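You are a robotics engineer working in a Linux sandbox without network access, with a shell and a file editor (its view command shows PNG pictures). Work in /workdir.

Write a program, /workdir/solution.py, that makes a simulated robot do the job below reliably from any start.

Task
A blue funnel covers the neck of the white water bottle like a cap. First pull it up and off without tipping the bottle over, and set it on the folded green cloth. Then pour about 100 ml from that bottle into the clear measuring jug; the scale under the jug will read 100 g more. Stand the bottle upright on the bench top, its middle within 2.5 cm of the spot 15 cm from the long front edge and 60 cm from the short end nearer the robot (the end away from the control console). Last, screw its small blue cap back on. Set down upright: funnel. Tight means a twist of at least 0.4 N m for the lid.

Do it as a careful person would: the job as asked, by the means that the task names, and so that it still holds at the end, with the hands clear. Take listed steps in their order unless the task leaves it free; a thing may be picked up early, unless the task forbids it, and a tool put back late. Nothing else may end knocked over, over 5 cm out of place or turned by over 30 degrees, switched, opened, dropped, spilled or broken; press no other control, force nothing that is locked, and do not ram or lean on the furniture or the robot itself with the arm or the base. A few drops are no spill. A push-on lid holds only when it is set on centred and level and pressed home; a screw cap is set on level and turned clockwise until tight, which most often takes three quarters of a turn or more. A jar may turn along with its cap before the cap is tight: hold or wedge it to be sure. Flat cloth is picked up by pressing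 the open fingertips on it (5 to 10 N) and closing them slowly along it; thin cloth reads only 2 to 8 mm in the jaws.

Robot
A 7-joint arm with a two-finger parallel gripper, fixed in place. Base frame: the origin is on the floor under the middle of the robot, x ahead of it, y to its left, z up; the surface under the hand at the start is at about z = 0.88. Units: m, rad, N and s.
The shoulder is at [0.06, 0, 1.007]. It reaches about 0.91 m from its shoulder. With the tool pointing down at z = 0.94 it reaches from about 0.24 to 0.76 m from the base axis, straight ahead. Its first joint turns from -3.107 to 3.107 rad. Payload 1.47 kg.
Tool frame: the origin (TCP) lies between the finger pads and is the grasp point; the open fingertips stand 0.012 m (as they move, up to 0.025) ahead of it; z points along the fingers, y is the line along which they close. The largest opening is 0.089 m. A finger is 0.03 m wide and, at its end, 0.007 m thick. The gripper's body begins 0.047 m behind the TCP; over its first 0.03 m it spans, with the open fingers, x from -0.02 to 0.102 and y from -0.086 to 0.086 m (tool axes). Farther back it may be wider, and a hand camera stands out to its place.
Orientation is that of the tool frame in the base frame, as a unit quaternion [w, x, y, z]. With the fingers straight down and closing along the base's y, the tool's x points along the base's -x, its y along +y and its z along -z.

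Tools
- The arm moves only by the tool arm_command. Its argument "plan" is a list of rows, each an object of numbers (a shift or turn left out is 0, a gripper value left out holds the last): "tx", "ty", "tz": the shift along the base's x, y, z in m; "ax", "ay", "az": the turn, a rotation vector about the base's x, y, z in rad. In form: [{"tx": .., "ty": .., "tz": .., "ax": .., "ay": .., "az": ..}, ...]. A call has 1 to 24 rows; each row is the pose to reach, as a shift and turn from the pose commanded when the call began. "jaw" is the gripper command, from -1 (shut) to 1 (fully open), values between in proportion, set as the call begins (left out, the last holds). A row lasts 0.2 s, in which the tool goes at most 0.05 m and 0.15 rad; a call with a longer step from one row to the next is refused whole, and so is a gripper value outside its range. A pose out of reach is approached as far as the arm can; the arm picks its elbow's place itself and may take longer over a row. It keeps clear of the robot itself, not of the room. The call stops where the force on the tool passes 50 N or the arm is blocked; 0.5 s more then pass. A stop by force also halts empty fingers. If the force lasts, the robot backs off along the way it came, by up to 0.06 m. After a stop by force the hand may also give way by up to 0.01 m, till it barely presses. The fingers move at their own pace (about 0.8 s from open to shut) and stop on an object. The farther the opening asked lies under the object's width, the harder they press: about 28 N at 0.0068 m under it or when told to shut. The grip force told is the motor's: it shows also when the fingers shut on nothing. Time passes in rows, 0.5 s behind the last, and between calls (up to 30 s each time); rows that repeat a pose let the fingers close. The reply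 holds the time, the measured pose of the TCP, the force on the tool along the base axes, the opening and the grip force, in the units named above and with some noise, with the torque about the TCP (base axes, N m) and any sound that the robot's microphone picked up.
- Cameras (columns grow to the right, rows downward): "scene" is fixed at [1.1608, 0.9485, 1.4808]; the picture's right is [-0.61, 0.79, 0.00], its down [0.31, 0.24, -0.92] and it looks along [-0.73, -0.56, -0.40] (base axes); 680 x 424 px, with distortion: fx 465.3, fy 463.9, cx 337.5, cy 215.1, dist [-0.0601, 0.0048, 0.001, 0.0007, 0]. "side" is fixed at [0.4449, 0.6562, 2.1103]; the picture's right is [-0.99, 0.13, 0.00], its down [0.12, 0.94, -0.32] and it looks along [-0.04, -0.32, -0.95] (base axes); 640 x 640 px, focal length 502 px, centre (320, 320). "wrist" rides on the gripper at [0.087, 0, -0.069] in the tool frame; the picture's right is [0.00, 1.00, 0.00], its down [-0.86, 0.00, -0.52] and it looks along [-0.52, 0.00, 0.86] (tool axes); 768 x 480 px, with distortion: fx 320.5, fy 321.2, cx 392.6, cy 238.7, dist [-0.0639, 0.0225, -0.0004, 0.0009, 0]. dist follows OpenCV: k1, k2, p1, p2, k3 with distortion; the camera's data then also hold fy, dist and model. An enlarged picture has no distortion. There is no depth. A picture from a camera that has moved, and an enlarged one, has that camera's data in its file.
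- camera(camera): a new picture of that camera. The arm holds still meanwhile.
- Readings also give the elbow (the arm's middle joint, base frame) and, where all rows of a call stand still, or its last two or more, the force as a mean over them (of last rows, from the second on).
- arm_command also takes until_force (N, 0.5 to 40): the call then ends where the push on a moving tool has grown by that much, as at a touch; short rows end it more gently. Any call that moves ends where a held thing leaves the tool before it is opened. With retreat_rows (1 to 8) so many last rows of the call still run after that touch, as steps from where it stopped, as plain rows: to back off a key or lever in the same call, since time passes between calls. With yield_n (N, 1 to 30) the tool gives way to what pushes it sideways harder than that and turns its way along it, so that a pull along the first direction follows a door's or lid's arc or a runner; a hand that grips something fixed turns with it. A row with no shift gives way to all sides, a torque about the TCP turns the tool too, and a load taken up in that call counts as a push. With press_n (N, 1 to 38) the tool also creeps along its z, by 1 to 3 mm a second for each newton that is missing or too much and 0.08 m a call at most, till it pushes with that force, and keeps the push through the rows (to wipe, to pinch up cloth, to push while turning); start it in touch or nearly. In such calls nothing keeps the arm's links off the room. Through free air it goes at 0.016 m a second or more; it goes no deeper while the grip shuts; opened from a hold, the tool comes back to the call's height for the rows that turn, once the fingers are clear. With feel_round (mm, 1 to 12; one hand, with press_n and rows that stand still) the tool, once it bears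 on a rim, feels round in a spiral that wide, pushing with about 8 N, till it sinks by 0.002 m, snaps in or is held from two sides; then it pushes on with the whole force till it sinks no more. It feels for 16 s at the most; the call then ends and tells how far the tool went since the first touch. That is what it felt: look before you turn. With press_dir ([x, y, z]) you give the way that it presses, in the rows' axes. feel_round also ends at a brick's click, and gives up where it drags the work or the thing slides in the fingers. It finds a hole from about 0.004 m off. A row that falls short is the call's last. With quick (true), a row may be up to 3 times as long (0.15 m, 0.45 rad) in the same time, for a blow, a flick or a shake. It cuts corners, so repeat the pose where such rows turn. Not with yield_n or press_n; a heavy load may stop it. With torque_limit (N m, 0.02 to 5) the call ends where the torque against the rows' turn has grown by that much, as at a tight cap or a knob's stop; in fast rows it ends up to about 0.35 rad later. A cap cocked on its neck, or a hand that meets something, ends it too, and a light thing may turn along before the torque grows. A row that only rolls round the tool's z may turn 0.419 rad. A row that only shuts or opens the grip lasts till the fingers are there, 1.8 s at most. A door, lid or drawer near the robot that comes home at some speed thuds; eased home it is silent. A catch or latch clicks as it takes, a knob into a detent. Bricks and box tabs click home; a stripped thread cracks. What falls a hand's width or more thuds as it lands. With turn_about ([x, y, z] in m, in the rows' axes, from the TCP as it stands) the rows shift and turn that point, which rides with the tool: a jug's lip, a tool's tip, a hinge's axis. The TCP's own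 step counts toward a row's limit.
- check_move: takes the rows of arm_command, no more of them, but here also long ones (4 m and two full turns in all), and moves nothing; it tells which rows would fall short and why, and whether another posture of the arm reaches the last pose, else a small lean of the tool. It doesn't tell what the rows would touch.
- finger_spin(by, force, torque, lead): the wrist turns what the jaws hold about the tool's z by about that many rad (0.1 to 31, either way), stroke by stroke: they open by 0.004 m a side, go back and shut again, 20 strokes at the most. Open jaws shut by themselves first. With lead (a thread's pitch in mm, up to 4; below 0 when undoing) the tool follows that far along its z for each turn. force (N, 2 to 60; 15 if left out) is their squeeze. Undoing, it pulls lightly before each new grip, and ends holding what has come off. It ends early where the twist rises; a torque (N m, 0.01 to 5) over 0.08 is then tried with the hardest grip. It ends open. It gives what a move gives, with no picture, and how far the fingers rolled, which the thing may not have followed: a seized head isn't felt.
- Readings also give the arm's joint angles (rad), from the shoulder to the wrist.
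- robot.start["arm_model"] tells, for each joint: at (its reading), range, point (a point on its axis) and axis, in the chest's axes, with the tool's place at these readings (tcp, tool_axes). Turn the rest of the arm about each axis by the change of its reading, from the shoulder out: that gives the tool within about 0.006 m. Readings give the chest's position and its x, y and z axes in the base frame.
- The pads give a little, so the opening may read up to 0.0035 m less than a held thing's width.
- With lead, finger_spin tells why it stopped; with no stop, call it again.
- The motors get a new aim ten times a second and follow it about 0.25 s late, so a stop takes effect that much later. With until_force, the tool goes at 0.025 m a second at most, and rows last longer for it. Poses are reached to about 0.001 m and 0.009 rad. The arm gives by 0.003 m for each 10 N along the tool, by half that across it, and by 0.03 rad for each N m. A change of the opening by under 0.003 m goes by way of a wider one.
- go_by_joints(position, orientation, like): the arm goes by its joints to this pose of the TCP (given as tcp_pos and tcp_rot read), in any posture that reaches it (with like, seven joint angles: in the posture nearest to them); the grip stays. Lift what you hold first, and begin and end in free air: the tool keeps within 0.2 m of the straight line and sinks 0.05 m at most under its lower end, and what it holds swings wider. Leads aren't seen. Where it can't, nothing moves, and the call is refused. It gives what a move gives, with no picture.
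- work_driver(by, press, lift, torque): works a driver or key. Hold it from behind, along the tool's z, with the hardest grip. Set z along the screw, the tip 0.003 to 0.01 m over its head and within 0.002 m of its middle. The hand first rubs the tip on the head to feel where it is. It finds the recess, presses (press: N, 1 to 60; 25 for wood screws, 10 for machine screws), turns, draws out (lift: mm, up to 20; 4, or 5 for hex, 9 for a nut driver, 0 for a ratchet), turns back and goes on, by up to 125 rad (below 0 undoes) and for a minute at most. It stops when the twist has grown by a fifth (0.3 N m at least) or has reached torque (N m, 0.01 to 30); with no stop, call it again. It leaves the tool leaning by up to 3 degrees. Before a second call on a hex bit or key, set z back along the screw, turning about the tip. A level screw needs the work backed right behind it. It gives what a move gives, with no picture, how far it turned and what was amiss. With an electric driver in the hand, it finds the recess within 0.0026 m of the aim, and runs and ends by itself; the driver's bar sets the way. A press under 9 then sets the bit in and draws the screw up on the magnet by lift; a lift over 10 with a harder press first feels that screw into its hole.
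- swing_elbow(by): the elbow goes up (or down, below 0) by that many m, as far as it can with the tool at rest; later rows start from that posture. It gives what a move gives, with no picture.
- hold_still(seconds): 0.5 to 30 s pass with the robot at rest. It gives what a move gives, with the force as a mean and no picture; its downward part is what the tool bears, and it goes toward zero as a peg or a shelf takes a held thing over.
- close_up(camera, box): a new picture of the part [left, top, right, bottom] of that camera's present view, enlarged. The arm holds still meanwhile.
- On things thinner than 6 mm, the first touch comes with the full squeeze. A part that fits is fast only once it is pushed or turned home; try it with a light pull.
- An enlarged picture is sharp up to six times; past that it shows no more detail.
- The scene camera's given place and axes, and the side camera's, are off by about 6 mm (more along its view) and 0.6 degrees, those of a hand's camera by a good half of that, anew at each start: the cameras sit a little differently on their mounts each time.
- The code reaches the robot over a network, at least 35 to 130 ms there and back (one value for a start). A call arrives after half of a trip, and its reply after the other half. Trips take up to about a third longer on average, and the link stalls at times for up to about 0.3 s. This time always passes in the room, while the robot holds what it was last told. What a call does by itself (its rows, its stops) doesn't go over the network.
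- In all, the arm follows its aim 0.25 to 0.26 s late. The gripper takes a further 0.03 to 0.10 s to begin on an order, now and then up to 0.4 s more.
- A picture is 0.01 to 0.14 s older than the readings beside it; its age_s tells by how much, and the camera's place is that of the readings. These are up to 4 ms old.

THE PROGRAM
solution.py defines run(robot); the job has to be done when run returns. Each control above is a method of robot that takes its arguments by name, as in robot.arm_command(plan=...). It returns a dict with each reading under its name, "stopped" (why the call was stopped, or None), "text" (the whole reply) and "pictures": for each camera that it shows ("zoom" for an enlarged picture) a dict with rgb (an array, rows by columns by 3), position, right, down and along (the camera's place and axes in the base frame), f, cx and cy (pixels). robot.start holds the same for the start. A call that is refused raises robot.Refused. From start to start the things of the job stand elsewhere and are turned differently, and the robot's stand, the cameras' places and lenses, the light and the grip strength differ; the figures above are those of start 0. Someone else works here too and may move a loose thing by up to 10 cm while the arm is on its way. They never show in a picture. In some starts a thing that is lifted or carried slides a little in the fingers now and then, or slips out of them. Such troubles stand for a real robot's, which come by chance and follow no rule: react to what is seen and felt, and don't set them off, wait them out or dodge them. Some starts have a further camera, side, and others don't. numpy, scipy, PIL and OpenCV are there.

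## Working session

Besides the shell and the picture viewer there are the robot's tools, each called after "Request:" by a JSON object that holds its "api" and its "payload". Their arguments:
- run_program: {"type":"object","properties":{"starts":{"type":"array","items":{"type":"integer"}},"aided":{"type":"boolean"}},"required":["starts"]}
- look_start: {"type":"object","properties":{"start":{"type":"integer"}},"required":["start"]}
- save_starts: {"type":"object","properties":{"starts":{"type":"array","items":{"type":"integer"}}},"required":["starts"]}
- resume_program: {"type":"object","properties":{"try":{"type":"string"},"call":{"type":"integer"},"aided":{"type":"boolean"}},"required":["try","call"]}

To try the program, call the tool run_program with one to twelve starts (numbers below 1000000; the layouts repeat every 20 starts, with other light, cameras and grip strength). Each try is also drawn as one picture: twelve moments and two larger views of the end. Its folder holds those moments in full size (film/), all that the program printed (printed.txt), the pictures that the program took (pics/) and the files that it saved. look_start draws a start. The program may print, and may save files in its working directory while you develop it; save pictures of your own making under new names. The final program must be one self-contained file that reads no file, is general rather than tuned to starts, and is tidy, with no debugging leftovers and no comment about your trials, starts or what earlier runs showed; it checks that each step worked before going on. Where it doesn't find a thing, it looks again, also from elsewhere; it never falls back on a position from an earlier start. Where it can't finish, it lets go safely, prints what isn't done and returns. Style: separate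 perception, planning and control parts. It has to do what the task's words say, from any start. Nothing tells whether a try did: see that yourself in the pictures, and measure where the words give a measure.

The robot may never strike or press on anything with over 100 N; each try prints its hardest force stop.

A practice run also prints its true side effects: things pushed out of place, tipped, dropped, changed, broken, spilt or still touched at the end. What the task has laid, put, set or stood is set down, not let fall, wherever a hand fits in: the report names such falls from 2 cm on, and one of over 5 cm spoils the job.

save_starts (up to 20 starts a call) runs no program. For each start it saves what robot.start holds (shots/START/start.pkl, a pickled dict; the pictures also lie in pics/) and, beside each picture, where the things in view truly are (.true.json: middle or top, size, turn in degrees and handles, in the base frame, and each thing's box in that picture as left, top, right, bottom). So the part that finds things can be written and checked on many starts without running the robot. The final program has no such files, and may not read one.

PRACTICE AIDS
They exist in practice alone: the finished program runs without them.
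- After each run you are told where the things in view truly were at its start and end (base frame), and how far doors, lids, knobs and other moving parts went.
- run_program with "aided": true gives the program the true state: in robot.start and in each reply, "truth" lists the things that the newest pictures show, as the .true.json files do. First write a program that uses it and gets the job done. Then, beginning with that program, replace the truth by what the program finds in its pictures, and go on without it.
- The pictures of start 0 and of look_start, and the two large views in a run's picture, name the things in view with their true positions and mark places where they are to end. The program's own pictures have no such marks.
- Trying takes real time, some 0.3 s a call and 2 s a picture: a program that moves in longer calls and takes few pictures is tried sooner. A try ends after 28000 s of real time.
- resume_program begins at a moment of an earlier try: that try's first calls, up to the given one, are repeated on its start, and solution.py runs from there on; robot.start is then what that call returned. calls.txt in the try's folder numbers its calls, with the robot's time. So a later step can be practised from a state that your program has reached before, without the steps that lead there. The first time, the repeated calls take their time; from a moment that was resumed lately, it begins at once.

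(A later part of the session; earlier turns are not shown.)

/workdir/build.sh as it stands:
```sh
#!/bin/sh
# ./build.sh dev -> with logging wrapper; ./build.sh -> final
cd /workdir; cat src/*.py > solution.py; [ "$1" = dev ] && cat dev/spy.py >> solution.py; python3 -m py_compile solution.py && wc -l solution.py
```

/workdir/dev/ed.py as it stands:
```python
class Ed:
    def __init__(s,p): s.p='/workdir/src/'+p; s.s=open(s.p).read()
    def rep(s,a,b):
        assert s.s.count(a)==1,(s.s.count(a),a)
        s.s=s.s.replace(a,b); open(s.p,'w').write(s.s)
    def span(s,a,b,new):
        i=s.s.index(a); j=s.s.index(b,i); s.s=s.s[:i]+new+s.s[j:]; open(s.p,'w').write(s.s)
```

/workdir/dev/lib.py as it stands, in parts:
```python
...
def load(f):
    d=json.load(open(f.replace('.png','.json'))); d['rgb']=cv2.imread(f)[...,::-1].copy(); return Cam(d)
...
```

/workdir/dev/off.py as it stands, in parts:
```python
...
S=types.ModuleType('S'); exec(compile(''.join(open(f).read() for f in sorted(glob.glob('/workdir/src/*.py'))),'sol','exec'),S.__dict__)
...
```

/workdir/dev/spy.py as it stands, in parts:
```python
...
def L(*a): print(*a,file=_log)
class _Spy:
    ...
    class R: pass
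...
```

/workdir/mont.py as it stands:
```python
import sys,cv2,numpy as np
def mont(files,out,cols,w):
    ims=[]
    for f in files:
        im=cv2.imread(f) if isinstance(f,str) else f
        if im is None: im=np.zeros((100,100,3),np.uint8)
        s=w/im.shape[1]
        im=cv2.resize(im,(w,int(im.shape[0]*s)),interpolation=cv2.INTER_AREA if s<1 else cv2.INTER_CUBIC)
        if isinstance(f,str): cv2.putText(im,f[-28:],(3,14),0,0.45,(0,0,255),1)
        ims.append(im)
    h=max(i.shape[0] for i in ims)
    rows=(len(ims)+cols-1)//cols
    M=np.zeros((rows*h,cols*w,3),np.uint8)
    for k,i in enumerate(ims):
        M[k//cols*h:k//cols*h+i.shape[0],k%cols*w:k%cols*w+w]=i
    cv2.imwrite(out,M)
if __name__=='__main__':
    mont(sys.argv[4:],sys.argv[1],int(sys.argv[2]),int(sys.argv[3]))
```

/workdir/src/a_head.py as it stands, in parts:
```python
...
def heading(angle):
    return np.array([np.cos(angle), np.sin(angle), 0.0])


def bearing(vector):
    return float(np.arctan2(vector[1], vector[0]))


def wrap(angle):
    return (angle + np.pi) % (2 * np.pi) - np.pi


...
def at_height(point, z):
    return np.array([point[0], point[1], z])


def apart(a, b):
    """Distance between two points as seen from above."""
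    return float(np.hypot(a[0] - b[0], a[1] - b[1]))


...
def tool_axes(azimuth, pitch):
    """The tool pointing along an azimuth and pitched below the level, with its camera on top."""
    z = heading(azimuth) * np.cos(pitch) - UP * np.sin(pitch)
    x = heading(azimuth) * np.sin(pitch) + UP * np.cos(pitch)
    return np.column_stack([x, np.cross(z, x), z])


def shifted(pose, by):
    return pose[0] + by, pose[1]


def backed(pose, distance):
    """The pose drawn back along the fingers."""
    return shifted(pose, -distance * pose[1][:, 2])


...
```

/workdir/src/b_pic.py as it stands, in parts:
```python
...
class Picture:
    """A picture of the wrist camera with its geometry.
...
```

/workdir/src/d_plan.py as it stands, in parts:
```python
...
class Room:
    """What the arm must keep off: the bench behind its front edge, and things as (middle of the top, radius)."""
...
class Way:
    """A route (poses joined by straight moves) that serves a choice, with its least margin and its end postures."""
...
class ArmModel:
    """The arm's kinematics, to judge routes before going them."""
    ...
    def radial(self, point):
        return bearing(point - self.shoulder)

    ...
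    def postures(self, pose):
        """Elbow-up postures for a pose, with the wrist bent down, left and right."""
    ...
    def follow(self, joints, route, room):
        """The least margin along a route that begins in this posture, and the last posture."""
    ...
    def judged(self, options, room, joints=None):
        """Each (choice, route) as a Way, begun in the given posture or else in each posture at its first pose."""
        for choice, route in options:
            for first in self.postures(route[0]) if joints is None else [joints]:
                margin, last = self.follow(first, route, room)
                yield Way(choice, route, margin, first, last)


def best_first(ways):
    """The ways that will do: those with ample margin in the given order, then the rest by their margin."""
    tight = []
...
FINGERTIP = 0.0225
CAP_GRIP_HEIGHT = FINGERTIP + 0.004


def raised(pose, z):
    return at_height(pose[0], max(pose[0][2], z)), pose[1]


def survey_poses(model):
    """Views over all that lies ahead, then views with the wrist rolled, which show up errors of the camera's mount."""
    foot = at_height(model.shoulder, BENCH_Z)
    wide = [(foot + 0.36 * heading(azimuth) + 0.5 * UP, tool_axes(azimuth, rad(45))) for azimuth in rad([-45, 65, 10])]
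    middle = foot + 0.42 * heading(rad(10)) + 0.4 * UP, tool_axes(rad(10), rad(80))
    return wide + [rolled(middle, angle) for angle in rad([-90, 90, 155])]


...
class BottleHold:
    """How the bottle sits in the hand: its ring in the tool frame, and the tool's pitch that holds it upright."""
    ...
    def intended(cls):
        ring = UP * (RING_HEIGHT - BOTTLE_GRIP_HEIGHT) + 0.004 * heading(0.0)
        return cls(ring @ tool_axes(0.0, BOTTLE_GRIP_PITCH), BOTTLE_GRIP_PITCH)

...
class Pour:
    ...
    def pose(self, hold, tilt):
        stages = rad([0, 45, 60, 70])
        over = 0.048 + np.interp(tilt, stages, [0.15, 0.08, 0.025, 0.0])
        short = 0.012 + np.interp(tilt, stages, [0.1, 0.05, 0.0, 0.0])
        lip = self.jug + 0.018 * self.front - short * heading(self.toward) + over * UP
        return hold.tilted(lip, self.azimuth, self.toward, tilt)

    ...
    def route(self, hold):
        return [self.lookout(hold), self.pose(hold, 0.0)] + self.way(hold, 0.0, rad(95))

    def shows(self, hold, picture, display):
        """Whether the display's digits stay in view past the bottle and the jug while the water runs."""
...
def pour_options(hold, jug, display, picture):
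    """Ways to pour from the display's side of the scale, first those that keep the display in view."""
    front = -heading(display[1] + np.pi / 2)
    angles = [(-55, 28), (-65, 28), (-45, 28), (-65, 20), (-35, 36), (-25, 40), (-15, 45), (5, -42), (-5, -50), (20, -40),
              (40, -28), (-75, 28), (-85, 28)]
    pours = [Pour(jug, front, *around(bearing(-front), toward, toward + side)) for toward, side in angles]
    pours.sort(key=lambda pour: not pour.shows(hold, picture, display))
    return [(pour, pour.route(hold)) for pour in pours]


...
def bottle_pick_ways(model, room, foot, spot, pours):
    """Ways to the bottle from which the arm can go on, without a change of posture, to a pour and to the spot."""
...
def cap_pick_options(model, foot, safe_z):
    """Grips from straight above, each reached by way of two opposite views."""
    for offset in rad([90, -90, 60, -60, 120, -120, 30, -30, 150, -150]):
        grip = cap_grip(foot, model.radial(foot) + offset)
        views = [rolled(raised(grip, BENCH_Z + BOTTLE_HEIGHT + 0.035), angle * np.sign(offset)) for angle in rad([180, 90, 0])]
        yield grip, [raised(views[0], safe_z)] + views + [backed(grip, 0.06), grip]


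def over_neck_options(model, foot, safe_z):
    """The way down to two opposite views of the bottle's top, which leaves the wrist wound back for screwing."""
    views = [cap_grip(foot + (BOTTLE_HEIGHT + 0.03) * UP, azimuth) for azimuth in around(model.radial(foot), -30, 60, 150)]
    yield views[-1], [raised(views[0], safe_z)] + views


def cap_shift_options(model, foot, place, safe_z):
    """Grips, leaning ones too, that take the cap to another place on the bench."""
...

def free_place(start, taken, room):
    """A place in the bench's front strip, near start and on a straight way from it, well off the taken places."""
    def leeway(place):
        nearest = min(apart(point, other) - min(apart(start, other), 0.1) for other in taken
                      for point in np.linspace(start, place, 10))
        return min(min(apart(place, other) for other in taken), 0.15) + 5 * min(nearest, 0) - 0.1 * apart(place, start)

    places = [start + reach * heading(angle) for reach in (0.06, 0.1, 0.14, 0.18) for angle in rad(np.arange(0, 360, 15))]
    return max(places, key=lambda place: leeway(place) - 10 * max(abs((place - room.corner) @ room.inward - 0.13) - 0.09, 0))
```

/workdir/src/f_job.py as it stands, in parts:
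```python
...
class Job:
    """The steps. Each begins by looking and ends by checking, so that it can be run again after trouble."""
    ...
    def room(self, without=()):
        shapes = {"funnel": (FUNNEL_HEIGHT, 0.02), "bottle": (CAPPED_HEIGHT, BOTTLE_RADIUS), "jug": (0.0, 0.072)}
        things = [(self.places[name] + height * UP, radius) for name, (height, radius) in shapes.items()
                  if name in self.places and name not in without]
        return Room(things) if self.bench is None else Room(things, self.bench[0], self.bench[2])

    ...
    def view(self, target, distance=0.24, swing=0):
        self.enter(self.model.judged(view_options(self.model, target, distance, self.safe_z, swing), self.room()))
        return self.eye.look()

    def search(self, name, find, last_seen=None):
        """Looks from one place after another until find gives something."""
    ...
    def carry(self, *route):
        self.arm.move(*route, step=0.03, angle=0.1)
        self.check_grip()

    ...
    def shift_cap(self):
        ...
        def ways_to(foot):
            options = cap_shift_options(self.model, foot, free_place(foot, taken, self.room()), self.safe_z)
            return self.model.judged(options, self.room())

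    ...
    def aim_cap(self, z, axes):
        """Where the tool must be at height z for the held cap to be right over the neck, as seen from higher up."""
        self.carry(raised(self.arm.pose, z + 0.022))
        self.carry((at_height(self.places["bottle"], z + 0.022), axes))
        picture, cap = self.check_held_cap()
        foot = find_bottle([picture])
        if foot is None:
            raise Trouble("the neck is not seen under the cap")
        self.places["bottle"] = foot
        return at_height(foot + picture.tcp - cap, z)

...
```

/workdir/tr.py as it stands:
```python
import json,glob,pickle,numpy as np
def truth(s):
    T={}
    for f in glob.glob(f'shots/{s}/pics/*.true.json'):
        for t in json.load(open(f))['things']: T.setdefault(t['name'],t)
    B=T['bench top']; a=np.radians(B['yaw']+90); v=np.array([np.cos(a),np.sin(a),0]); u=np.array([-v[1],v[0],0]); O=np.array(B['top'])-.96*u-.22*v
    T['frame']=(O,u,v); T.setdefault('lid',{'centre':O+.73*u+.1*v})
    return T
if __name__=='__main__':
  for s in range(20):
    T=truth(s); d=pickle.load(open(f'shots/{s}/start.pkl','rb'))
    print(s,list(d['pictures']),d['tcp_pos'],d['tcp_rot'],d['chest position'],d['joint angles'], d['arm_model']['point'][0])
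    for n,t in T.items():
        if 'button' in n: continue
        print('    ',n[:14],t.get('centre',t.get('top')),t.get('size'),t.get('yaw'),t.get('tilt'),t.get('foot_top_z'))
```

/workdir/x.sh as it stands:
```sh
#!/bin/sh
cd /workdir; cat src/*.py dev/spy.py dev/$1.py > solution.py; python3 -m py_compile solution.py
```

```bash
cd /workdir/dev && python3 - <<'E'
from ed import Ed
e=Ed('d_plan.py')
e.rep('''def survey_poses(model):''','''def drawn_in(model, pose, reach):
    """The pose shifted toward the shoulder, as seen from above, till it lies within this reach."""
    return shifted(pose, -heading(model.radial(pose[0])) * max(apart(pose[0], model.shoulder) - reach, 0.0))


def survey_poses(model):''')
e.rep("yield grip, [raised(views[0], safe_z)] + views + [backed(grip, 0.06), grip]","yield grip, [drawn_in(model, raised(views[0], safe_z), UPRIGHT_REACH)] + views + [backed(grip, 0.06), grip]")
e.rep("yield views[-1], [raised(views[0], safe_z)] + views","yield views[-1], [drawn_in(model, raised(views[0], safe_z), UPRIGHT_REACH)] + views")
e.rep("CAP_GRIP_HEIGHT = FINGERTIP + 0.004\n","CAP_GRIP_HEIGHT = FINGERTIP + 0.004\nUPRIGHT_REACH = 0.53\n")
e.span("def free_place(","\n\n\n" if False else "    places = [start + reach",'''def free_place(model, room, start, taken):
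    """A place in the bench's front strip and in easy reach, on a short straight way from start, well off the taken places."""
    def leeway(place):
        nearest = min(apart(point, other) - min(apart(start, other), 0.1) for other in taken
                      for point in np.linspace(start, place, 10))
        return min(min(apart(place, other) for other in taken), 0.15) + 5 * min(nearest, 0) - 0.1 * apart(place, start)

    def excess(place):
        return max(abs((place - room.corner) @ room.inward - 0.13) - 0.09, apart(place, model.shoulder) - 0.6, 0)

''')
e.rep("return max(places, key=lambda place: leeway(place) - 10 * max(abs((place - room.corner) @ room.inward - 0.13) - 0.09, 0))","return max(places, key=lambda place: leeway(place) - 10 * excess(place))")
e=Ed('f_job.py')
e.rep("free_place(foot, taken, self.room())","free_place(self.model, self.room(), foot, taken)")
e.rep("self.carry(raised(self.arm.pose, z + 0.022))\n        self.carry((at_height(self.places[\"bottle\"], z + 0.022), axes))","self.carry(raised(self.arm.pose, z + 0.005))\n        self.carry((at_height(self.places[\"bottle\"], z + 0.022), axes))")
E
cd ..; cat > dev/t41.py <<'E'
from off import *
st=pickle.load(open('shots/0/start.pkl','rb')); m=S.ArmModel(st); pic=S.Picture(st['pictures']['wrist'],st,np.zeros(9))
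def lay(yaw,bu,bv):
    v=S.heading(np.radians(yaw+90)); u=np.array([-v[1],v[0],0]); O=S.at_height(-bu*u-bv*v,.88)
    return O,u,v,lambda a,b,z=0:O+a*u+b*v+z*S.UP
r=lambda x:None if x is None else round(float(getattr(x,'margin',x)),2)
if __name__=='__main__':
  for yaw,bu,bv in [(-90,.41,-.43),(-90,.36,-.43),(-90,.31,-.43),(-90,.26,-.38),(-90,.31,-.38),(-45,.46,-.43),(-45,.41,-.43),(-45,.36,-.43),(-90,.46,-.48),(-90,.66,-.48),(-45,.51,-.48)]:
    O,u,v,P=lay(yaw,bu,bv); jug=P(.26,.158,.163); spot=P(.6,.15); cap=P(.73,.1); J=(jug,.072); R=lambda *th:S.Room(list(th),O,v); B=(spot+.192*S.UP,.036); F=(P(1,.15,.145),.02)
    c=next(S.best_first(m.judged(S.cap_pick_options(m,cap,1.182),R(F,J,B))),None); cm=sh=None
    if not c:
        pl=S.free_place(m,R(),cap,[spot,F[0],jug]); s=next(S.best_first(m.judged(S.cap_shift_options(m,cap,pl,1.182),R(F,J,B))),None); sh=(np.round([(pl-O)@u,(pl-O)@v],2),r(s))
        c=next(S.best_first(m.judged(S.cap_pick_options(m,pl,1.182),R(F,J,B))),None)
    if c:
        g=c.route[-1]; ax=S.tool_axes(m.radial(spot),np.pi/2)
        cm=m.follow(c.last,[S.raised(g,1.1025),(S.at_height(spot,1.12),ax),(S.at_height(spot,1.085),ax),(S.at_height(spot,1.125),ax)],R(F,J))[0]
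    o=next(S.best_first(m.judged(S.over_neck_options(m,spot,1.182),R(F,J,B))),None)
    print(yaw,bu,bv,[round(S.apart(x,m.shoulder),3) for x in (cap,spot)],'cap',r(c),r(cm),sh,'neck',r(o))
  for yaw,bu,bv,bt in [(-135,.41,-.28,(.48,.15)),(-45,.71,-.33,(.4,.16)),(-90,.46,-.23,(.56,.16)),(-45,.56,-.23,(.47,.14))]:
    O,u,v,P=lay(yaw,bu,bv); jug=P(.26,.158,.163); spot=P(.6,.15); disp=(P(.26,.054,.018),S.bearing(-u)); J=(jug,.072); R=S.Room([J],O,v)
    h=S.BottleHold.intended(); pours=S.pour_options(h,jug,disp,pic); print(yaw,bu,bv)
    for p in pours:
        if p[0].shows(h,pic,disp): print('   ',round(np.degrees(S.wrap(p[0].toward-S.bearing(-p[0].front)))),round(np.degrees(p[0].azimuth-p[0].toward)),[r(w) for w in m.judged([p],R)],[r(w) for w in S.bottle_pick_ways(m,R,P(*bt),spot,[p])])
E
python3 dev/t41.py
```

```text
-90 0.41 -0.43 [0.569, 0.554] cap 1.93 2.54 None neck 2.0
-90 0.36 -0.43 [0.598, 0.573] cap 1.92 2.18 None neck 2.07
-90 0.31 -0.43 [0.63, 0.595] cap 1.99 1.76 (array([0.75, 0.04]), 1.59) neck 1.75
-90 0.26 -0.38 [0.63, 0.58] cap 1.99 2.27 (array([0.71, 0.04]), 1.59) neck 2.09
-90 0.31 -0.38 [0.594, 0.552] cap 1.92 2.31 None neck 1.99
-45 0.46 -0.43 [0.579, 0.568] cap 1.93 2.58 None neck 2.05
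-45 0.41 -0.43 [0.607, 0.586] cap 1.85 1.87 None neck 2.1
-45 0.36 -0.43 [0.638, 0.607] cap 1.98 1.22 (array([0.73, 0.04]), 1.6) neck 1.18
-90 0.46 -0.48 [0.586, 0.587] cap 1.93 2.05 None neck 2.05
-90 0.66 -0.48 [0.525, 0.573] cap 1.93 2.42 None neck 2.07
-45 0.51 -0.48 [0.598, 0.602] cap 1.93 1.47 None neck 1.45
-135 0.41 -0.28
    -55 28 [0.22, 0.25, 0.44] [0.22, 0.25, 0.24]
    -65 28 [0.66, 0.3] [0.66, 0.12]
    -45 28 [-1.0, -1.0, 0.45] [0.24]
    -65 20 [0.91, 0.92, -1.0] [0.91, 0.92]
    -35 36 [] []
    -25 40 [0.36] [0.35]
    -15 45 [1.52, -1.0] [0.35]
    5 -42 [-1.0, 0.39, -1.0] [0.24]
    -5 -50 [] []
    20 -40 [0.83, 0.64] [0.35, 0.35]
    40 -28 [1.94, 0.88, 2.24] [0.35, 0.35]
-45 0.71 -0.33
    -55 28 [0.24, -1.0, 0.73] [0.19, 0.55]
    -65 28 [0.31, -1.0, 0.27] [0.31, 0.27]
    -45 28 [0.31, -1.0, 0.95] [0.31, 0.55]
    -65 20 [0.37, 0.29, -1.0] [0.37, 0.29]
    -35 36 [1.84, -1.0] [0.55]
    -25 40 [1.99, -1.0] [0.55]
    -15 45 [-1.0, -1.0, -1.0] []
    5 -42 [0.25, -1.0, 0.71] [0.25, 0.55]
    -5 -50 [0.29, 0.28, -1.0] [0.28]
    20 -40 [0.84, -1.0, 0.96] [0.55, 0.55]
    40 -28 [1.81] [0.55]
-90 0.46 -0.23
    -55 28 [-1.0, 0.52] [0.37]
    -65 28 [-1.0, 0.78] [0.13]
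    -45 28 [] []
    -65 20 [0.3, 0.38] [0.3]
    -35 36 [] []
    -25 40 [0.94] [0.54]
    -15 45 [1.93] [0.67]
    5 -42 [-1.0, 0.62] []
    -5 -50 [] []
    20 -40 [0.74, 0.97] [0.7]
    40 -28 [2.22, 0.28, 2.43] [0.71, 0.69]
-45 0.56 -0.23
    -55 28 [-1.0, 0.52] [0.32]
    -65 28 [-1.0, 0.12, 0.48] [0.12, 0.34]
    -45 28 [] []
    -65 20 [0.25, 0.19] [0.25, 0.19]
    -35 36 [0.15] [0.15]
    -25 40 [1.17] [0.56]
    -15 45 [2.39, -1.0] [0.56]
    5 -42 [0.53, 0.51, 0.53] [0.53, 0.53]
    -5 -50 [0.46, 0.12] []
    20 -40 [1.35, 0.51] [0.57]
    40 -28 [1.99, 1.37, 2.13] [0.57, 0.23, 0.57]
```

```bash
cd /workdir/dev && python3 - <<'E'
from ed import Ed
e=Ed('d_plan.py')
e.rep('''        """Each (choice, route) as a Way, begun in the given posture or else in each posture at its first pose."""
        for choice, route in options:
            for first in self.postures(route[0]) if joints is None else [joints]:
                margin, last = self.follow(first, route, room)
                yield Way(choice, route, margin, first, last)
''','''        """Each (choice, route) as a Way, begun in the given posture or else in each posture at its first pose.

        An option's third item, if it has one, is the most margin that it may count with.
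        """
        for choice, route, *most in options:
            for first in self.postures(route[0]) if joints is None else [joints]:
                margin, last = self.follow(first, route, room)
                yield Way(choice, route, min([margin, *most]), first, last)
''')
e.rep('''first those that keep the display in view."""''','''a way that hides the display is a last resort."""''')
e.rep('''side of the scale, a way''','''side of the scale; a way''')
e.rep('''    pours.sort(key=lambda pour: not pour.shows(hold, picture, display))
    return [(pour, pour.route(hold)) for pour in pours]
''','''    return [(pour, pour.route(hold), np.inf if pour.shows(hold, picture, display) else 0.45) for pour in pours]
''')
e.rep("room.inward - 0.13) - 0.09,","room.inward - 0.135) - 0.085,")
E
cd ..; cat > dev/x_blind.py <<'E'

# ---- experiment: the display cannot be read while pouring
_rs=read_scale; _blind=[False]
def read_scale(p,d):
    r=_rs(p,d); return None if _blind[0] else r
_to=Job.tip_out
def _t2(s,pour):
    _blind[0]=True; _to(s,pour); _blind[0]=False; raise SystemExit
Job.tip_out=_t2
_po=Job.poured
def _p2(s):
    g=_po(s); L('   POURED',round(g,1)); return g
Job.poured=_p2
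E
./x.sh x_blind
```

```text
(no output)
```

Request:
{"api": "run_program", "payload": {"starts": [440,505,551,19]}}

```text
start 440: the program ran to its end; ended at 414 s after 155 calls; force stops 0; side effects: rinse bottle is still touched; picture: runs/031_start440/film.png
truly, at the start (base frame, m): funnel middle [0.509, 0.173, 1.069], turned 104.0 degrees; folded cleaning cloth middle [0.484, 0.742, 0.89], turned 101.0 degrees; rinse water bottle middle [0.511, 0.163, 0.974], turned 104.0 degrees; measuring jug middle [0.538, -0.115, 0.97], turned -90.0 degrees; bench top top [0.6, 0.6, 0.88], turned -90.0 degrees
truly, at the end (base frame, m): funnel middle [0.484, 0.75, 0.963], turned 90.0 degrees; folded cleaning cloth middle [0.484, 0.742, 0.89], turned 101.0 degrees; rinse water bottle middle [0.527, 0.102, 1.15], turned 112.0 degrees; measuring jug middle [0.538, -0.115, 0.97], turned -90.0 degrees; bench top top [0.6, 0.6, 0.88], turned -90.0 degrees; kitchen scale middle [0.52, -0.1, 0.889], turned -90.0 degrees; sponge middle [0.72, -0.03, 0.896]; scrap tray middle [0.77, 0.11, 0.902], turned -90.0 degrees; valve body middle [0.755, 0.24, 0.895], turned -73.0 degrees; kitchen scale tare button middle [0.434, -0.155, 0.899], slid to -0.0 (shut 0.0, open 0.002); lid middle [0.48, 0.37, 0.888], turned -90.0 degrees; nail brush middle [0.72, -0.12, 0.897], turned 5.0 degrees; valve body middle [0.755, 0.3, 0.894], turned -90.0 degrees; sample tray middle [0.8, 0.27, 0.902], turned -90.0 degrees; valve body middle [0.84, 0.24, 0.895], turned -39.0 degrees; valve body middle [0.84, 0.3, 0.895], turned -56.0 degrees
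truly, parts that move: kitchen scale tare button slides from 0 (shut) to 2 (open) mm: -0 at the start, -0 to -0 on the way, -0 at the end; seal test button slides from 0 (shut) to 4 (open) mm: -0 at the start, -0 to -0 on the way, -0 at the end; sealing screw turns from 0 (shut) to 1980 (open) degrees: 0 at the start, 0 to 0 on the way, 0 at the end

start 505: the program ran to its end; ended at 398 s after 143 calls; force stops 0; side effects: rinse bottle is still touched; picture: runs/031_start505/film.png
truly, at the start (base frame, m): funnel middle [0.502, 0.037, 1.069], turned 40.0 degrees; folded cleaning cloth middle [0.557, 0.499, 0.89], turned -95.0 degrees; rinse water bottle middle [0.494, 0.031, 0.974], turned 40.0 degrees; measuring jug middle [0.488, -0.365, 0.97], turned -90.0 degrees; bench top top [0.55, 0.35, 0.88], turned -90.0 degrees; lid middle [0.43, 0.12, 0.888], turned -90.0 degrees
truly, at the end (base frame, m): funnel middle [0.558, 0.507, 0.963], turned 82.0 degrees; folded cleaning cloth middle [0.557, 0.499, 0.89], turned -95.0 degrees; rinse water bottle middle [0.383, -0.178, 1.152], turned -17.0 degrees; measuring jug middle [0.488, -0.365, 0.97], turned -90.0 degrees; bench top top [0.55, 0.35, 0.88], turned -90.0 degrees; kitchen scale middle [0.47, -0.35, 0.889], turned -90.0 degrees; kitchen scale tare button middle [0.384, -0.405, 0.899], slid to -0.0 (shut 0.0, open 0.002); sponge middle [0.67, -0.28, 0.896]; lid middle [0.43, 0.12, 0.888], turned -90.0 degrees; scrap tray middle [0.72, -0.14, 0.902], turned -90.0 degrees; nail brush middle [0.67, -0.37, 0.897], turned 5.0 degrees; valve body middle [0.705, -0.01, 0.895], turned -73.0 degrees
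truly, parts that move: seal test button slides from 0 (shut) to 4 (open) mm: -0 at the start, -0 to -0 on the way, -0 at the end; pressure plate slides from 0 (shut) to 52 (open) mm: 0 at the start, 0 to 0 on the way, 0 at the end; sealing screw turns from 0 (shut) to 1980 (open) degrees: 0 at the start, 0 to 0 on the way, 0 at the end; kitchen scale tare button slides from 0 (shut) to 2 (open) mm: -0 at the start, -0 to -0 on the way, -0 at the end

start 551: the program ran to its end; ended at 362 s after 140 calls; force stops 0; side effects: rinse bottle is still touched; picture: runs/031_start551/film.png
truly, at the start (base frame, m): funnel middle [0.425, 0.226, 1.069], turned 34.0 degrees; folded cleaning cloth middle [0.027, 0.697, 0.89], turned 59.0 degrees; rinse water bottle middle [0.417, 0.221, 0.974], turned 34.0 degrees; measuring jug middle [0.603, 0.087, 0.97], turned -45.0 degrees; bench top top [0.141, 0.636, 0.88], turned -45.0 degrees; kitchen scale tare button middle [0.558, -0.015, 0.899], slid to -0.0 (shut 0.0, open 0.002); kitchen scale middle [0.58, 0.085, 0.889], turned -45.0 degrees
truly, at the end (base frame, m): funnel middle [0.029, 0.706, 0.963], turned 95.0 degrees; folded cleaning cloth middle [0.027, 0.697, 0.89], turned 59.0 degrees; rinse water bottle middle [0.493, 0.27, 1.151], turned 58.0 degrees; measuring jug middle [0.603, 0.087, 0.97], turned -45.0 degrees; bench top top [0.141, 0.636, 0.88], turned -45.0 degrees; sponge middle [0.672, 0.276, 0.896]; scrap tray middle [0.608, 0.41, 0.902], turned -45.0 degrees; kitchen scale middle [0.58, 0.085, 0.889], turned -45.0 degrees; valve body middle [0.505, 0.492, 0.895], turned -28.0 degrees; nail brush middle [0.735, 0.212, 0.897], turned 50.0 degrees; valve body middle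 [0.463, 0.534, 0.894], turned -45.0 degrees; sample tray middle [0.516, 0.545, 0.902], turned -45.0 degrees; kitchen scale tare button middle [0.558, -0.015, 0.899], slid to -0.0 (shut 0.0, open 0.002); valve body middle [0.565, 0.552, 0.895], turned 6.0 degrees; lid middle [0.219, 0.389, 0.888], turned -45.0 degrees; valve body middle [0.523, 0.594, 0.895], turned -11.0 degrees
truly, parts that move: kitchen scale tare button slides from 0 (shut) to 2 (open) mm: -0 at the start, -0 to -0 on the way, -0 at the end

start 19: the program ran to its end; ended at 422 s after 157 calls; force stops 0; side effects: rinse bottle is still touched; picture: runs/031_start19/film.png
truly, at the start (base frame, m): funnel middle [0.568, 0.136, 1.069], turned -99.0 degrees; folded cleaning cloth middle [0.532, 0.636, 0.89], turned 50.0 degrees; rinse water bottle middle [0.57, 0.146, 0.974], turned -99.0 degrees; measuring jug middle [0.588, -0.165, 0.97], turned -90.0 degrees; bench top top [0.65, 0.55, 0.88], turned -90.0 degrees
truly, at the end (base frame, m): funnel middle [0.535, 0.627, 0.963], turned -62.0 degrees; folded cleaning cloth middle [0.532, 0.636, 0.89], turned 50.0 degrees; rinse water bottle middle [0.58, 0.051, 1.149], turned -87.0 degrees; measuring jug middle [0.588, -0.165, 0.97], turned -90.0 degrees; bench top top [0.65, 0.55, 0.88], turned -90.0 degrees; kitchen scale middle [0.57, -0.15, 0.889], turned -90.0 degrees; sponge middle [0.77, -0.08, 0.896]; scrap tray middle [0.82, 0.06, 0.902], turned -90.0 degrees; valve body middle [0.805, 0.19, 0.895], turned -73.0 degrees; kitchen scale tare button middle [0.484, -0.205, 0.899], slid to -0.0 (shut 0.0, open 0.002); lid middle [0.53, 0.32, 0.888], turned -90.0 degrees; nail brush middle [0.77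, -0.17, 0.897], turned 5.0 degrees; valve body middle [0.805, 0.25, 0.894], turned -90.0 degrees; sample tray middle [0.85, 0.22, 0.902], turned -90.0 degrees; valve body middle [0.89, 0.19, 0.895], turned -39.0 degrees; valve body middle [0.89, 0.25, 0.895], turned -56.0 degrees
truly, parts that move: kitchen scale tare button slides from 0 (shut) to 2 (open) mm: -0 at the start, -0 to -0 on the way, -0 at the end; seal test button slides from 0 (shut) to 4 (open) mm: -0 at the start, -0 to -0 on the way, -0 at the end; sealing screw turns from 0 (shut) to 1980 (open) degrees: 0 at the start, 0 to 0 on the way, 0 at the end
```

```bash
cd /workdir && for s in 440 505 551 19; do echo == $s; grep "read_scale\|POURED" runs/031_start$s/log.txt | awk '/read_scale/{r=$3} /POURED/{printf "%s/%s ", (r=="None"?"N":r-160), $2}'; echo; done
```

```text
== 440
0/-7.1 0/9.2 0/2.0 0/5.1 0/3.1 0/4.1 0/-2.0 0/2.0 0/2.0 0/2.0 0/8.2 0/1.0 0/5.1 0/-1.0 0/-2.0 0/10.2 0/3.1 0/4.1 0/10.2 17/22.4 36/48.9 53/47.9 64/76.5 82/104.0 100/106.0 
== 505
0/-6.1 0/-5.1 0/2.0 0/-6.1 0/-15.3 0/-8.2 0/-8.2 0/-12.2 0/-7.1 0/-3.1 0/-1.0 1/-1.0 23/26.5 43/41.8 62/59.1 73/72.4 91/98.9 112/101.9 112/94.8 112/104.0 112/104.0 
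== 551
0/-9.2 0/-11.2 0/-5.1 0/-8.2 0/-8.2 0/-14.3 0/-7.1 0/-10.2 0/-5.1 0/-5.1 0/-8.2 0/-10.2 0/3.1 34/31.6 46/43.8 60/69.3 82/84.6 98/95.8 99/104.0 113/98.9 
== 19
0/-4.1 0/4.1 0/0.0 0/8.2 0/0.0 0/-3.1 0/7.1 0/1.0 0/6.1 0/7.1 0/-2.0 0/-4.1 0/5.1 0/-2.0 0/-7.1 1/11.2 25/34.7 42/34.7 52/60.1 76/90.7 92/101.9 91/92.8 91/98.9 91/96.8 104/104.0 109/114.2 
```

```bash
cd /workdir && python3 dev/rep.py 030_start327 029_start327; awk '/== pick_bottle/{f=1} f' runs/030_start327/log.txt | cut -c1-150 | sed -n '14,48p'; grep -B6 -A3 "^!! pick_bottle" runs/025_start109/log.txt | cut -c1-150 | head -30
```

```text
029_start327 scale ['266', '265'] 20 probes 5 ['0.14@20', '0.45@5'] ring [(80, 81, -5, 2)]
030_start327 scale ['264', '265'] 23 probes 2 ['0.14@20', '0.45@5'] ring [(94, 81, -1, 1), (96, 52, -2, 4), (122, 81, 0, 1)]
      41:move_funnel the funnel is not in the hand
      96:pick_bottle the bottle has slid down in the fingers
      234:set_cap_on the cap is not in the hand
 90 camera
   > find_bottle [0.4282 0.3165 0.88  ]
 91 arm_c 17 {'until_force': 2.5} 170.3  [0.4288, 0.312, 0.9693] F [-0.09, 0.13, 0.31] T [-0.04, 0.03, 0.01] lean  w 0.089 q [ 0.2  0.1 -0.   2.4  1.6
 92 arm_c 3 {'jaw': -1.0} 171.9  [0.4285, 0.3119, 0.9703] F [-0.42, 0.13, 1.67] T [-0.04, 0.03, 0.0] lean  w 0.0712 q [ 0.2  0.1 -0.   2.4  1.6  1.4 -
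 93 hold_ 0 {'seconds': 0.5} 173.0  [0.4285, 0.3119, 0.9703] F [-0.49, -0.03, 2.83] T [-0.02, 0.04, -0.01] lean  w 0.0712 q [ 0.2  0.1 -0.   2.4  1.6 
 94 camera
   > find_held_ring (array([ 0.0806,  0.0006, -0.001 ]), np.float64(0.023982428184526443))
 95 arm_c 3  175.1  [0.4282, 0.3122, 0.9998] F [-0.63, 0.21, -0.03] T [-0.03, -0.02, -0.02] lean  w 0.0709 q [ 0.2  0.1 -0.   2.4  1.6  1.4 -2.5] 
     TRUTH rinse water bottle [0.428, 0.314, 0.974] yaw 118.0 tilt 0
 96 camera
   > find_held_ring (array([ 0.0515,  0.001 , -0.0015]), np.float64(0.0776485325644823))
!! pick_bottle the bottle has slid down in the fingers
!! pour_water the bottle has slid down in the fingers
== let_go
 97 arm_c 23 {'until_force': 3.0} 176.5 stopped in row 2: the force on the tool changed  [0.4281, 0.3122, 0.9998] F [-0.6, 0.9, 0.5] T [-0.01, -0.08, 
 98 arm_c 3 {'jaw': 1.0} 178.0  [0.4281, 0.3122, 0.9998] F [0.1, 0.02, 0.12] T [0.0, 0.0, 0.03] lean  w 0.0886 q [ 0.2  0.1 -0.   2.4  1.6  1.4 -2.5] 
     TRUTH rinse water bottle [0.428, 0.315, 0.974] yaw 118.0 tilt 0
 99 arm_c 4  179.4  [0.4363, 0.2319, 1.0071] F [-0.4, 0.2, 0.4] T [0.01, 0.02, 0.01] lean  w 0.0886 q [ 0.1  0.1 -0.2  2.4  1.4  1.6 -2.4] 
 100 check every row is in reach
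 101 arm_c 7  181.5  [0.4356, 0.2323, 1.1817] F [0.32, -0.02, 0.52] T [-0.02, -0.02, 0.04] lean  w 0.0886 q [ 0.1 -0.2 -0.1  2.2  1.4  1.6 -2. ] 
 102 arm_c 3 {'jaw': 1.0} 182.7  [0.4356, 0.2324, 1.1815] F [0.13, 0.19, -0.2] T [0.02, 0.01, -0.01] lean  w 0.0886 q [ 0.1 -0.2 -0.1  2.2  1.4  1.6 -
== pour_water
== search jug on its scale
== enter
 103 go_by 0  186.0  [0.5446, 0.078, 1.2507] F [-0.8, -0.8, -0.3] T [-0.01, -0.01, -0.01] lean  w 0.0886 q [ 0.1 -0.3  0.   1.7  0.   1.2 -0. ] 
 104 hold_ 0 {'seconds': 0.5} 187.2  [0.5443, 0.0781, 1.2506] F [0.09, 0.15, 0.17] T [-0.03, -0.02, 0.02] lean  w 0.0886 q [ 0.1 -0.3  0.   1.7  0.   
   way 2.57 [ 0.2 -0.3 -0.   1.7  0.   1.2 -0. ] 
 105 camera
   > find_jug [0.6616 0.0966 1.043 ]
 106 close_up
   > find_display (array([0.5899, 0.0225, 0.898 ]), np.float64(5.4986511398187865))
   > read_scale 160
== search bottle
== enter
 107 go_by 0  189.2  [0.2954, 0.2029, 1.182] F [0.4, 0.3, -0.5] T [-0.03, -0.02, 0.0] lean  w 0.0886 q [ 0.7 -0.9  0.   2.3  0.   1.2 -0. ] 
 62 arm_c 3  120.2  [0.4086, 0.1514, 1.0012] F [-0.15, -0.03, -3.9] T [-0.03, 0.01, -0.05] lean  w 0.0705 q [ 0.1 -0.2 -0.4  2.7  1.4  1.5 -2.5] 
     TRUTH rinse water bottle [0.41, 0.159, 1.004] yaw 129.0 tilt 0
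 63 camera
   > find_held_ring (array([ 0.0798,  0.0021, -0.001 ]), np.float64(0.030648701029493384))
 64 arm_c 7  122.4 stopped in row 7: the held thing left the tool;  [0.4105, 0.1544, 1.1447] F [-0.13, -0.63, 1.08] T [0.02, -0.04, -0.01] lean  w 0.0
     TRUTH rinse water bottle [0.419, 0.161, 0.974] yaw 123.0 tilt 0
!! pick_bottle a move did not arrive (stopped in row 7: the held thing left the tool; the commanded pose is now the measured one)
!! pour_water a move did not arrive (stopped in row 7: the held thing left the tool; the commanded pose is now the measured one)
== let_go
 65 arm_c 3 {'jaw': 1.0} 124.3  [0.4106, 0.1543, 1.1446] F [0.0, 0.07, 0.12] T [0.04, 0.02, -0.01] lean  w 0.0889 q [ 0.1 -0.5 -0.3  2.5  1.4  1.4 -2.
```

```bash
cd /workdir && python3 - <<'E'
import glob,re,numpy as np
for d in sorted(glob.glob('runs/02[5-9]_*')+glob.glob('runs/03*')):
    L=[l for l in open(d+'/log.txt')]; 
    for i,l in enumerate(L):
        if "'jaw': -1" in l and .06<float(re.search(r' w ([\d.]+)',l)[1])<.08:
            o=[]
            for k in L[i:i+24]:
                if k.startswith('!!'): o.append('!!'); break
                if k.startswith('== tip') : break
                w=re.search(r'F \[.*?, .*?, (.*?)\].* w ([\d.]+)',k)
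                if w: o.append(f'{float(w[2])*1000:.1f}({float(w[1]):.1f})')
            print(d[5:].replace('start',''),*o)
E
```

```text
025_101 71.3(1.2) 71.3(2.7) 71.3(3.8) 71.3(-4.4) 71.3(-3.8) 71.3(-4.7)
025_102 70.6(1.7) 70.6(2.7) 70.6(-3.8) 70.6(-4.2) 70.6(-4.4)
025_104 71.1(0.1) 71.1(-0.0) 71.1(-4.3) 71.1(-3.6) 71.1(-4.6)
025_105 70.4(0.5) 70.4(-0.1) 70.4(-4.1) 70.4(-3.8) 70.4(-4.7)
025_106 70.2(-0.1) 70.2(0.2) 70.2(-4.1) 70.2(-3.8) 70.2(-4.5)
025_107 71.1(0.4) 71.1(0.1) 71.1(2.0) 71.1(-4.2) 71.1(-4.5)
025_107 70.9(-0.1) 70.9(-0.4) 70.9(-3.2) 70.9(-2.8) 70.9(-3.9) 70.9(-3.3) 70.9(-3.0) 89.0(-0.6) 89.0(-0.1) 89.0(0.6)
025_108 69.9(0.4) 69.9(0.1) 69.9(-4.3) 69.9(-4.1) 69.9(-4.3)
025_109 70.5(0.0) 70.5(0.2) 70.5(-3.9) 0.0(1.1) !!
025_109 69.3(0.1) 69.3(-0.0) 69.3(-4.1) 69.3(-4.2) 69.3(-4.3)
026_108 69.5(0.0) 69.5(0.4) 69.5(-4.5) 69.5(-4.2) 69.5(-4.6)
026_110 70.8(1.8) 70.8(3.9) 70.8(-4.2) 70.8(-4.1) 70.8(-4.4)
026_111 71.1(1.9) 71.1(3.0) 71.1(-4.3) 71.1(-4.0) 71.1(-4.6)
026_112 71.1(0.2) 71.1(0.2) 71.1(2.5) 71.1(-4.1) 71.1(-4.4) 71.1(-4.2)
026_113 68.4(-0.0) 68.4(0.2) 68.4(-4.5) 68.4(-4.0) 68.4(-4.3)
026_114 70.1(0.1) 70.1(0.1) 70.1(-4.1) 70.1(-3.9) 70.1(-4.9)
026_115 69.1(0.0) 69.1(-0.1) 69.1(-4.2) 69.1(-4.4) 69.1(-4.2)
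026_116 68.7(0.2) 68.7(-0.1) 68.7(-4.4) 68.7(-3.9) 68.7(-4.2)
026_117 68.6(0.4) 68.6(0.0) 68.6(-4.1) 68.6(-4.1) 68.6(-4.4)
026_118 70.0(0.3) 70.0(0.1) 70.0(-4.5) 70.0(-3.9) 70.0(-4.7)
026_119 71.2(1.8) 71.2(2.9) 71.2(-0.7) 71.2(-4.0) 71.2(-4.3) 71.2(-4.8)
026_120 69.5(1.8) 69.5(4.0) 69.5(-4.5) 69.5(-4.4) 69.5(-4.2)
027_115 69.2(0.3) 69.2(0.2) 69.2(-4.4) 69.2(-4.3) 69.2(-4.4)
027_203 69.2(0.2) 69.2(0.0) 69.2(-3.9) 68.7(-4.3) 68.7(-4.5)
027_221 71.2(0.2) 71.2(0.0) 71.2(-4.3) 71.2(-4.2) 71.2(-4.3)
027_242 70.5(0.2) 70.5(-0.3) 70.5(-4.1) 70.5(-4.1) 70.5(-4.0)
027_264 71.5(0.2) 71.5(0.2) 71.5(-4.5) 71.5(-4.1) 71.5(-4.7)
027_285 69.7(0.0) 69.7(0.1) 69.7(-3.9) 69.7(-4.1) 69.7(-4.3)
027_306 70.2(2.3) 70.2(3.7) 70.2(-4.1) 70.2(-3.9) 70.2(-4.5)
027_327 71.2(0.1) 71.2(-0.1) 71.2(-3.9) 71.2(-4.0) 70.7(-4.5)
027_349 70.4(2.0) 70.4(3.0) 70.4(-4.4) 70.4(-4.1) 70.4(-4.6)
027_372 71.3(-0.1) 71.3(-0.1) 71.3(2.6) 71.3(-4.0) 71.3(-4.0) 71.3(-4.5)
027_398 69.7(0.1) 69.7(-0.0) 69.7(-4.3) 69.7(-4.1) 69.7(-4.6)
027_419 71.2(0.2) 71.2(-0.1) 71.5(1.9) !!
027_419 71.0(1.4) 71.0(2.6) 71.6(1.8) !!
027_419 71.0(1.6) 71.0(2.6) 71.0(1.4) 71.0(-4.3) 71.0(-4.3) 71.0(-4.4)
028_203 69.2(-0.0) 69.2(-0.1) 69.5(-1.0) !!
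028_203 69.0(-0.1) 69.0(0.1) 69.0(-4.3) 69.0(-4.1) 68.8(-4.7)
028_306 70.0(-0.1) 70.0(0.1) 70.0(-4.4) 69.5(-3.9) 69.5(-4.6)
028_327 71.2(0.2) 71.2(-0.0) 71.2(-4.1) 71.2(-3.9) 71.2(-4.3)
028_398 70.1(1.4) 70.1(2.7) 70.1(2.6) 70.1(-4.3) 70.1(-4.2) 70.1(-4.6)
028_440 70.4(0.1) 70.4(0.0) 70.4(-4.3) 70.4(-4.2) 70.4(-4.4)
028_461 71.2(0.2) 71.2(-0.1) 71.2(-4.5) 71.2(-3.5) 71.2(-4.4)
028_483 69.1(0.1) 69.1(-0.1) 70.3(1.0) !!
028_483 69.4(0.1) 69.4(0.1) 69.4(-4.3) 69.4(-3.9) 69.4(-4.9)
028_505 69.8(-0.0) 69.8(0.2) 69.8(-4.3) 69.8(-4.0) 69.8(-4.4)
028_530 70.9(0.1) 70.9(0.1) 70.9(-3.9) 70.9(-4.0) 70.9(-4.6)
028_551 71.0(0.3) 71.0(0.1) 71.0(-4.1) 71.0(-4.0) 71.0(-4.5)
028_573 69.2(0.2) 69.2(-0.0) 69.2(-4.3) 69.2(-4.2) 69.2(-4.2)
028_596 69.5(0.1) 69.5(0.2) 69.5(-4.1) 69.5(-4.3) 69.5(-4.1)
029_327 69.5(0.2) 69.5(2.7) 69.5(4.0) 69.5(-4.3) 69.5(-4.3) 69.5(-4.5)
029_551 71.3(-0.2) 71.3(-0.0) 71.3(-4.2) 71.3(-3.8) 71.3(-4.4)
030_17 69.0(-0.1) 69.0(0.3) 69.0(-4.4) 69.0(-4.2) 69.0(-4.6)
030_327 71.2(1.7) 71.2(2.8) 70.9(-0.0) !!
030_327 70.8(0.1) 70.8(0.0) 70.8(-4.3) 70.8(-3.7) 70.8(-4.7)
030_505 69.8(-0.0) 69.8(0.1) 69.8(-4.4) 69.8(-4.2) 69.8(-4.5)
030_551 71.1(0.2) 71.1(0.1) 71.1(-4.3) 71.1(-3.6) 71.1(-4.7)
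031_19 71.2(0.3) 71.2(0.0) 71.2(-4.2) 71.2(-4.1) 71.2(-4.5)
031_440 69.9(0.1) 69.9(0.3) 69.9(-4.1) 69.9(-4.0) 69.9(-4.5)
031_505 69.7(0.2) 69.7(0.3) 69.7(-3.9) 69.7(-4.0) 69.7(-4.4)
031_551 71.3(0.1) 71.3(0.1) 71.3(-4.1) 71.3(-3.9) 71.3(-4.3)
```

```bash
cd /workdir && ./build.sh && awk 'length>120{print FILENAME":"FNR": "length": "$0}' src/*.py; python3 - <<'E'
import ast,re,collections
s=open('solution.py').read(); t=ast.parse(s); c=collections.Counter(re.findall(r'[A-Za-z_]\w*',s))
names=set()
for n in ast.walk(t):
    if isinstance(n,(ast.FunctionDef,ast.ClassDef)): names.add(n.name)
    if isinstance(n,ast.Name) and isinstance(n.ctx,ast.Store): names.add(n.id)
    if isinstance(n,ast.Attribute) and isinstance(n.ctx,ast.Store): names.add(n.attr)
    if isinstance(n,ast.alias): names.add(n.asname or n.name)
print('once:',[n for n in names if c[n]<2])
for f in ast.walk(t):
    if isinstance(f,ast.FunctionDef):
        st={n.id for n in ast.walk(f) if isinstance(n,ast.Name) and isinstance(n.ctx,ast.Store)}|{a.arg for a in f.args.args}
        ld={n.id for n in ast.walk(f) if isinstance(n,ast.Name) and isinstance(n.ctx,ast.Load)}
        if st-ld-{'_','self'}: print(f.name,st-ld-{'_','self'})
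E
```

```text
1753 solution.py
src/c_things.py:90: 122:     free, blue = [cv2.remap(image, pixels, None, cv2.INTER_NEAREST).ravel() > 0 for image in (picture.free, picture.blue)]
src/c_things.py:197: 125:         middle = likeliest_ring(picture, UP, lambda m: np.abs(m[:, 2] - z) < 0.003 + 0.025 * norm(m - picture.place, axis=1))
src/c_things.py:218: 123:             fit = fit_ring(picture, ring_of, np.r_[(middle - picture.tcp) @ picture.tool, guess], np.r_[[0.001] * 3, 0.03])
src/c_things.py:304: 121:     cells = sorted((cell for cell in peaks(likeness, 0.87, 49, 4) if abs(cell[0] - line) <= 3), key=lambda cell: cell[1])
src/c_things.py:358: 125:         evidence = edge_evidence(pictures, np.zeros(3), angle, np.arange(span.min() - 0.1, span.max() + 0.1, 0.004), offsets)
src/d_plan.py:61: 121:         return (tcp, rotation @ self.tool), points, np.vstack([np.cross(directions, tcp - points).T, 0.3 * directions.T])
src/d_plan.py:93: 121:         """1 or more for a posture well off things, limits, a straight arm and wrist; 0 or less for one that won't do."""
src/d_plan.py:98: 121:         trunk = norm(centres[5:] - np.minimum(self.shoulder, at_height(self.shoulder, 0) + centres[5:, 2:] * UP), axis=1)
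src/d_plan.py:100: 123:                    np.abs(self.limits - joints[:, None]).min() / 0.25, (joints[3] - 0.3) / 0.3, 0.2 + abs(joints[5]) / 0.5)
src/d_plan.py:267: 128:             if not view.sees(digits).all() or outline_gaps(view.place, rays, self.jug - UP * JUG_HEIGHT, JUG_PROFILE).min() < 0:
src/d_plan.py:275: 122:     angles = [(-55, 28), (-65, 28), (-45, 28), (-65, 20), (-35, 36), (-25, 40), (-15, 45), (5, -42), (-5, -50), (20, -40),
src/d_plan.py:320: 127:         views = [rolled(raised(grip, BENCH_Z + BOTTLE_HEIGHT + 0.035), angle * np.sign(offset)) for angle in rad([180, 90, 0])]
src/d_plan.py:326: 123:     views = [cap_grip(foot + (BOTTLE_HEIGHT + 0.03) * UP, azimuth) for azimuth in around(model.radial(foot), -30, 60, 150)]
src/d_plan.py:341: 126:     """A place in the bench's front strip and in easy reach, on a short straight way from start, well off the taken places."""
src/d_plan.py:350: 122:     places = [start + reach * heading(angle) for reach in (0.06, 0.1, 0.14, 0.18) for angle in rad(np.arange(0, 360, 15))]
src/e_ctl.py:89: 126:             self.readings = self.robot.go_by_joints(position=pose[0].tolist(), orientation=[w, x, y, z], like=joints.tolist())
src/e_ctl.py:162: 123:         self.latest = Picture(self.robot.camera(camera="wrist")["pictures"]["wrist"], self.arm.readings, self.latest.mount)
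src/f_job.py:318: 128:                     degrees = 2.0 if grams < first + 2 and to_come > 60 else np.clip(0.5 * to_come / grams_per_degree, 0.0, 1.0)
src/f_job.py:391: 130:             ways = list(islice(best_first(self.model.judged(cap_pick_options(self.model, planned, self.safe_z), self.room())), 4))
src/f_job.py:463: 122:             route = self.enter(self.model.judged(over_neck_options(self.model, self.places["capped bottle"], self.safe_z),
once: ['wrap']
```

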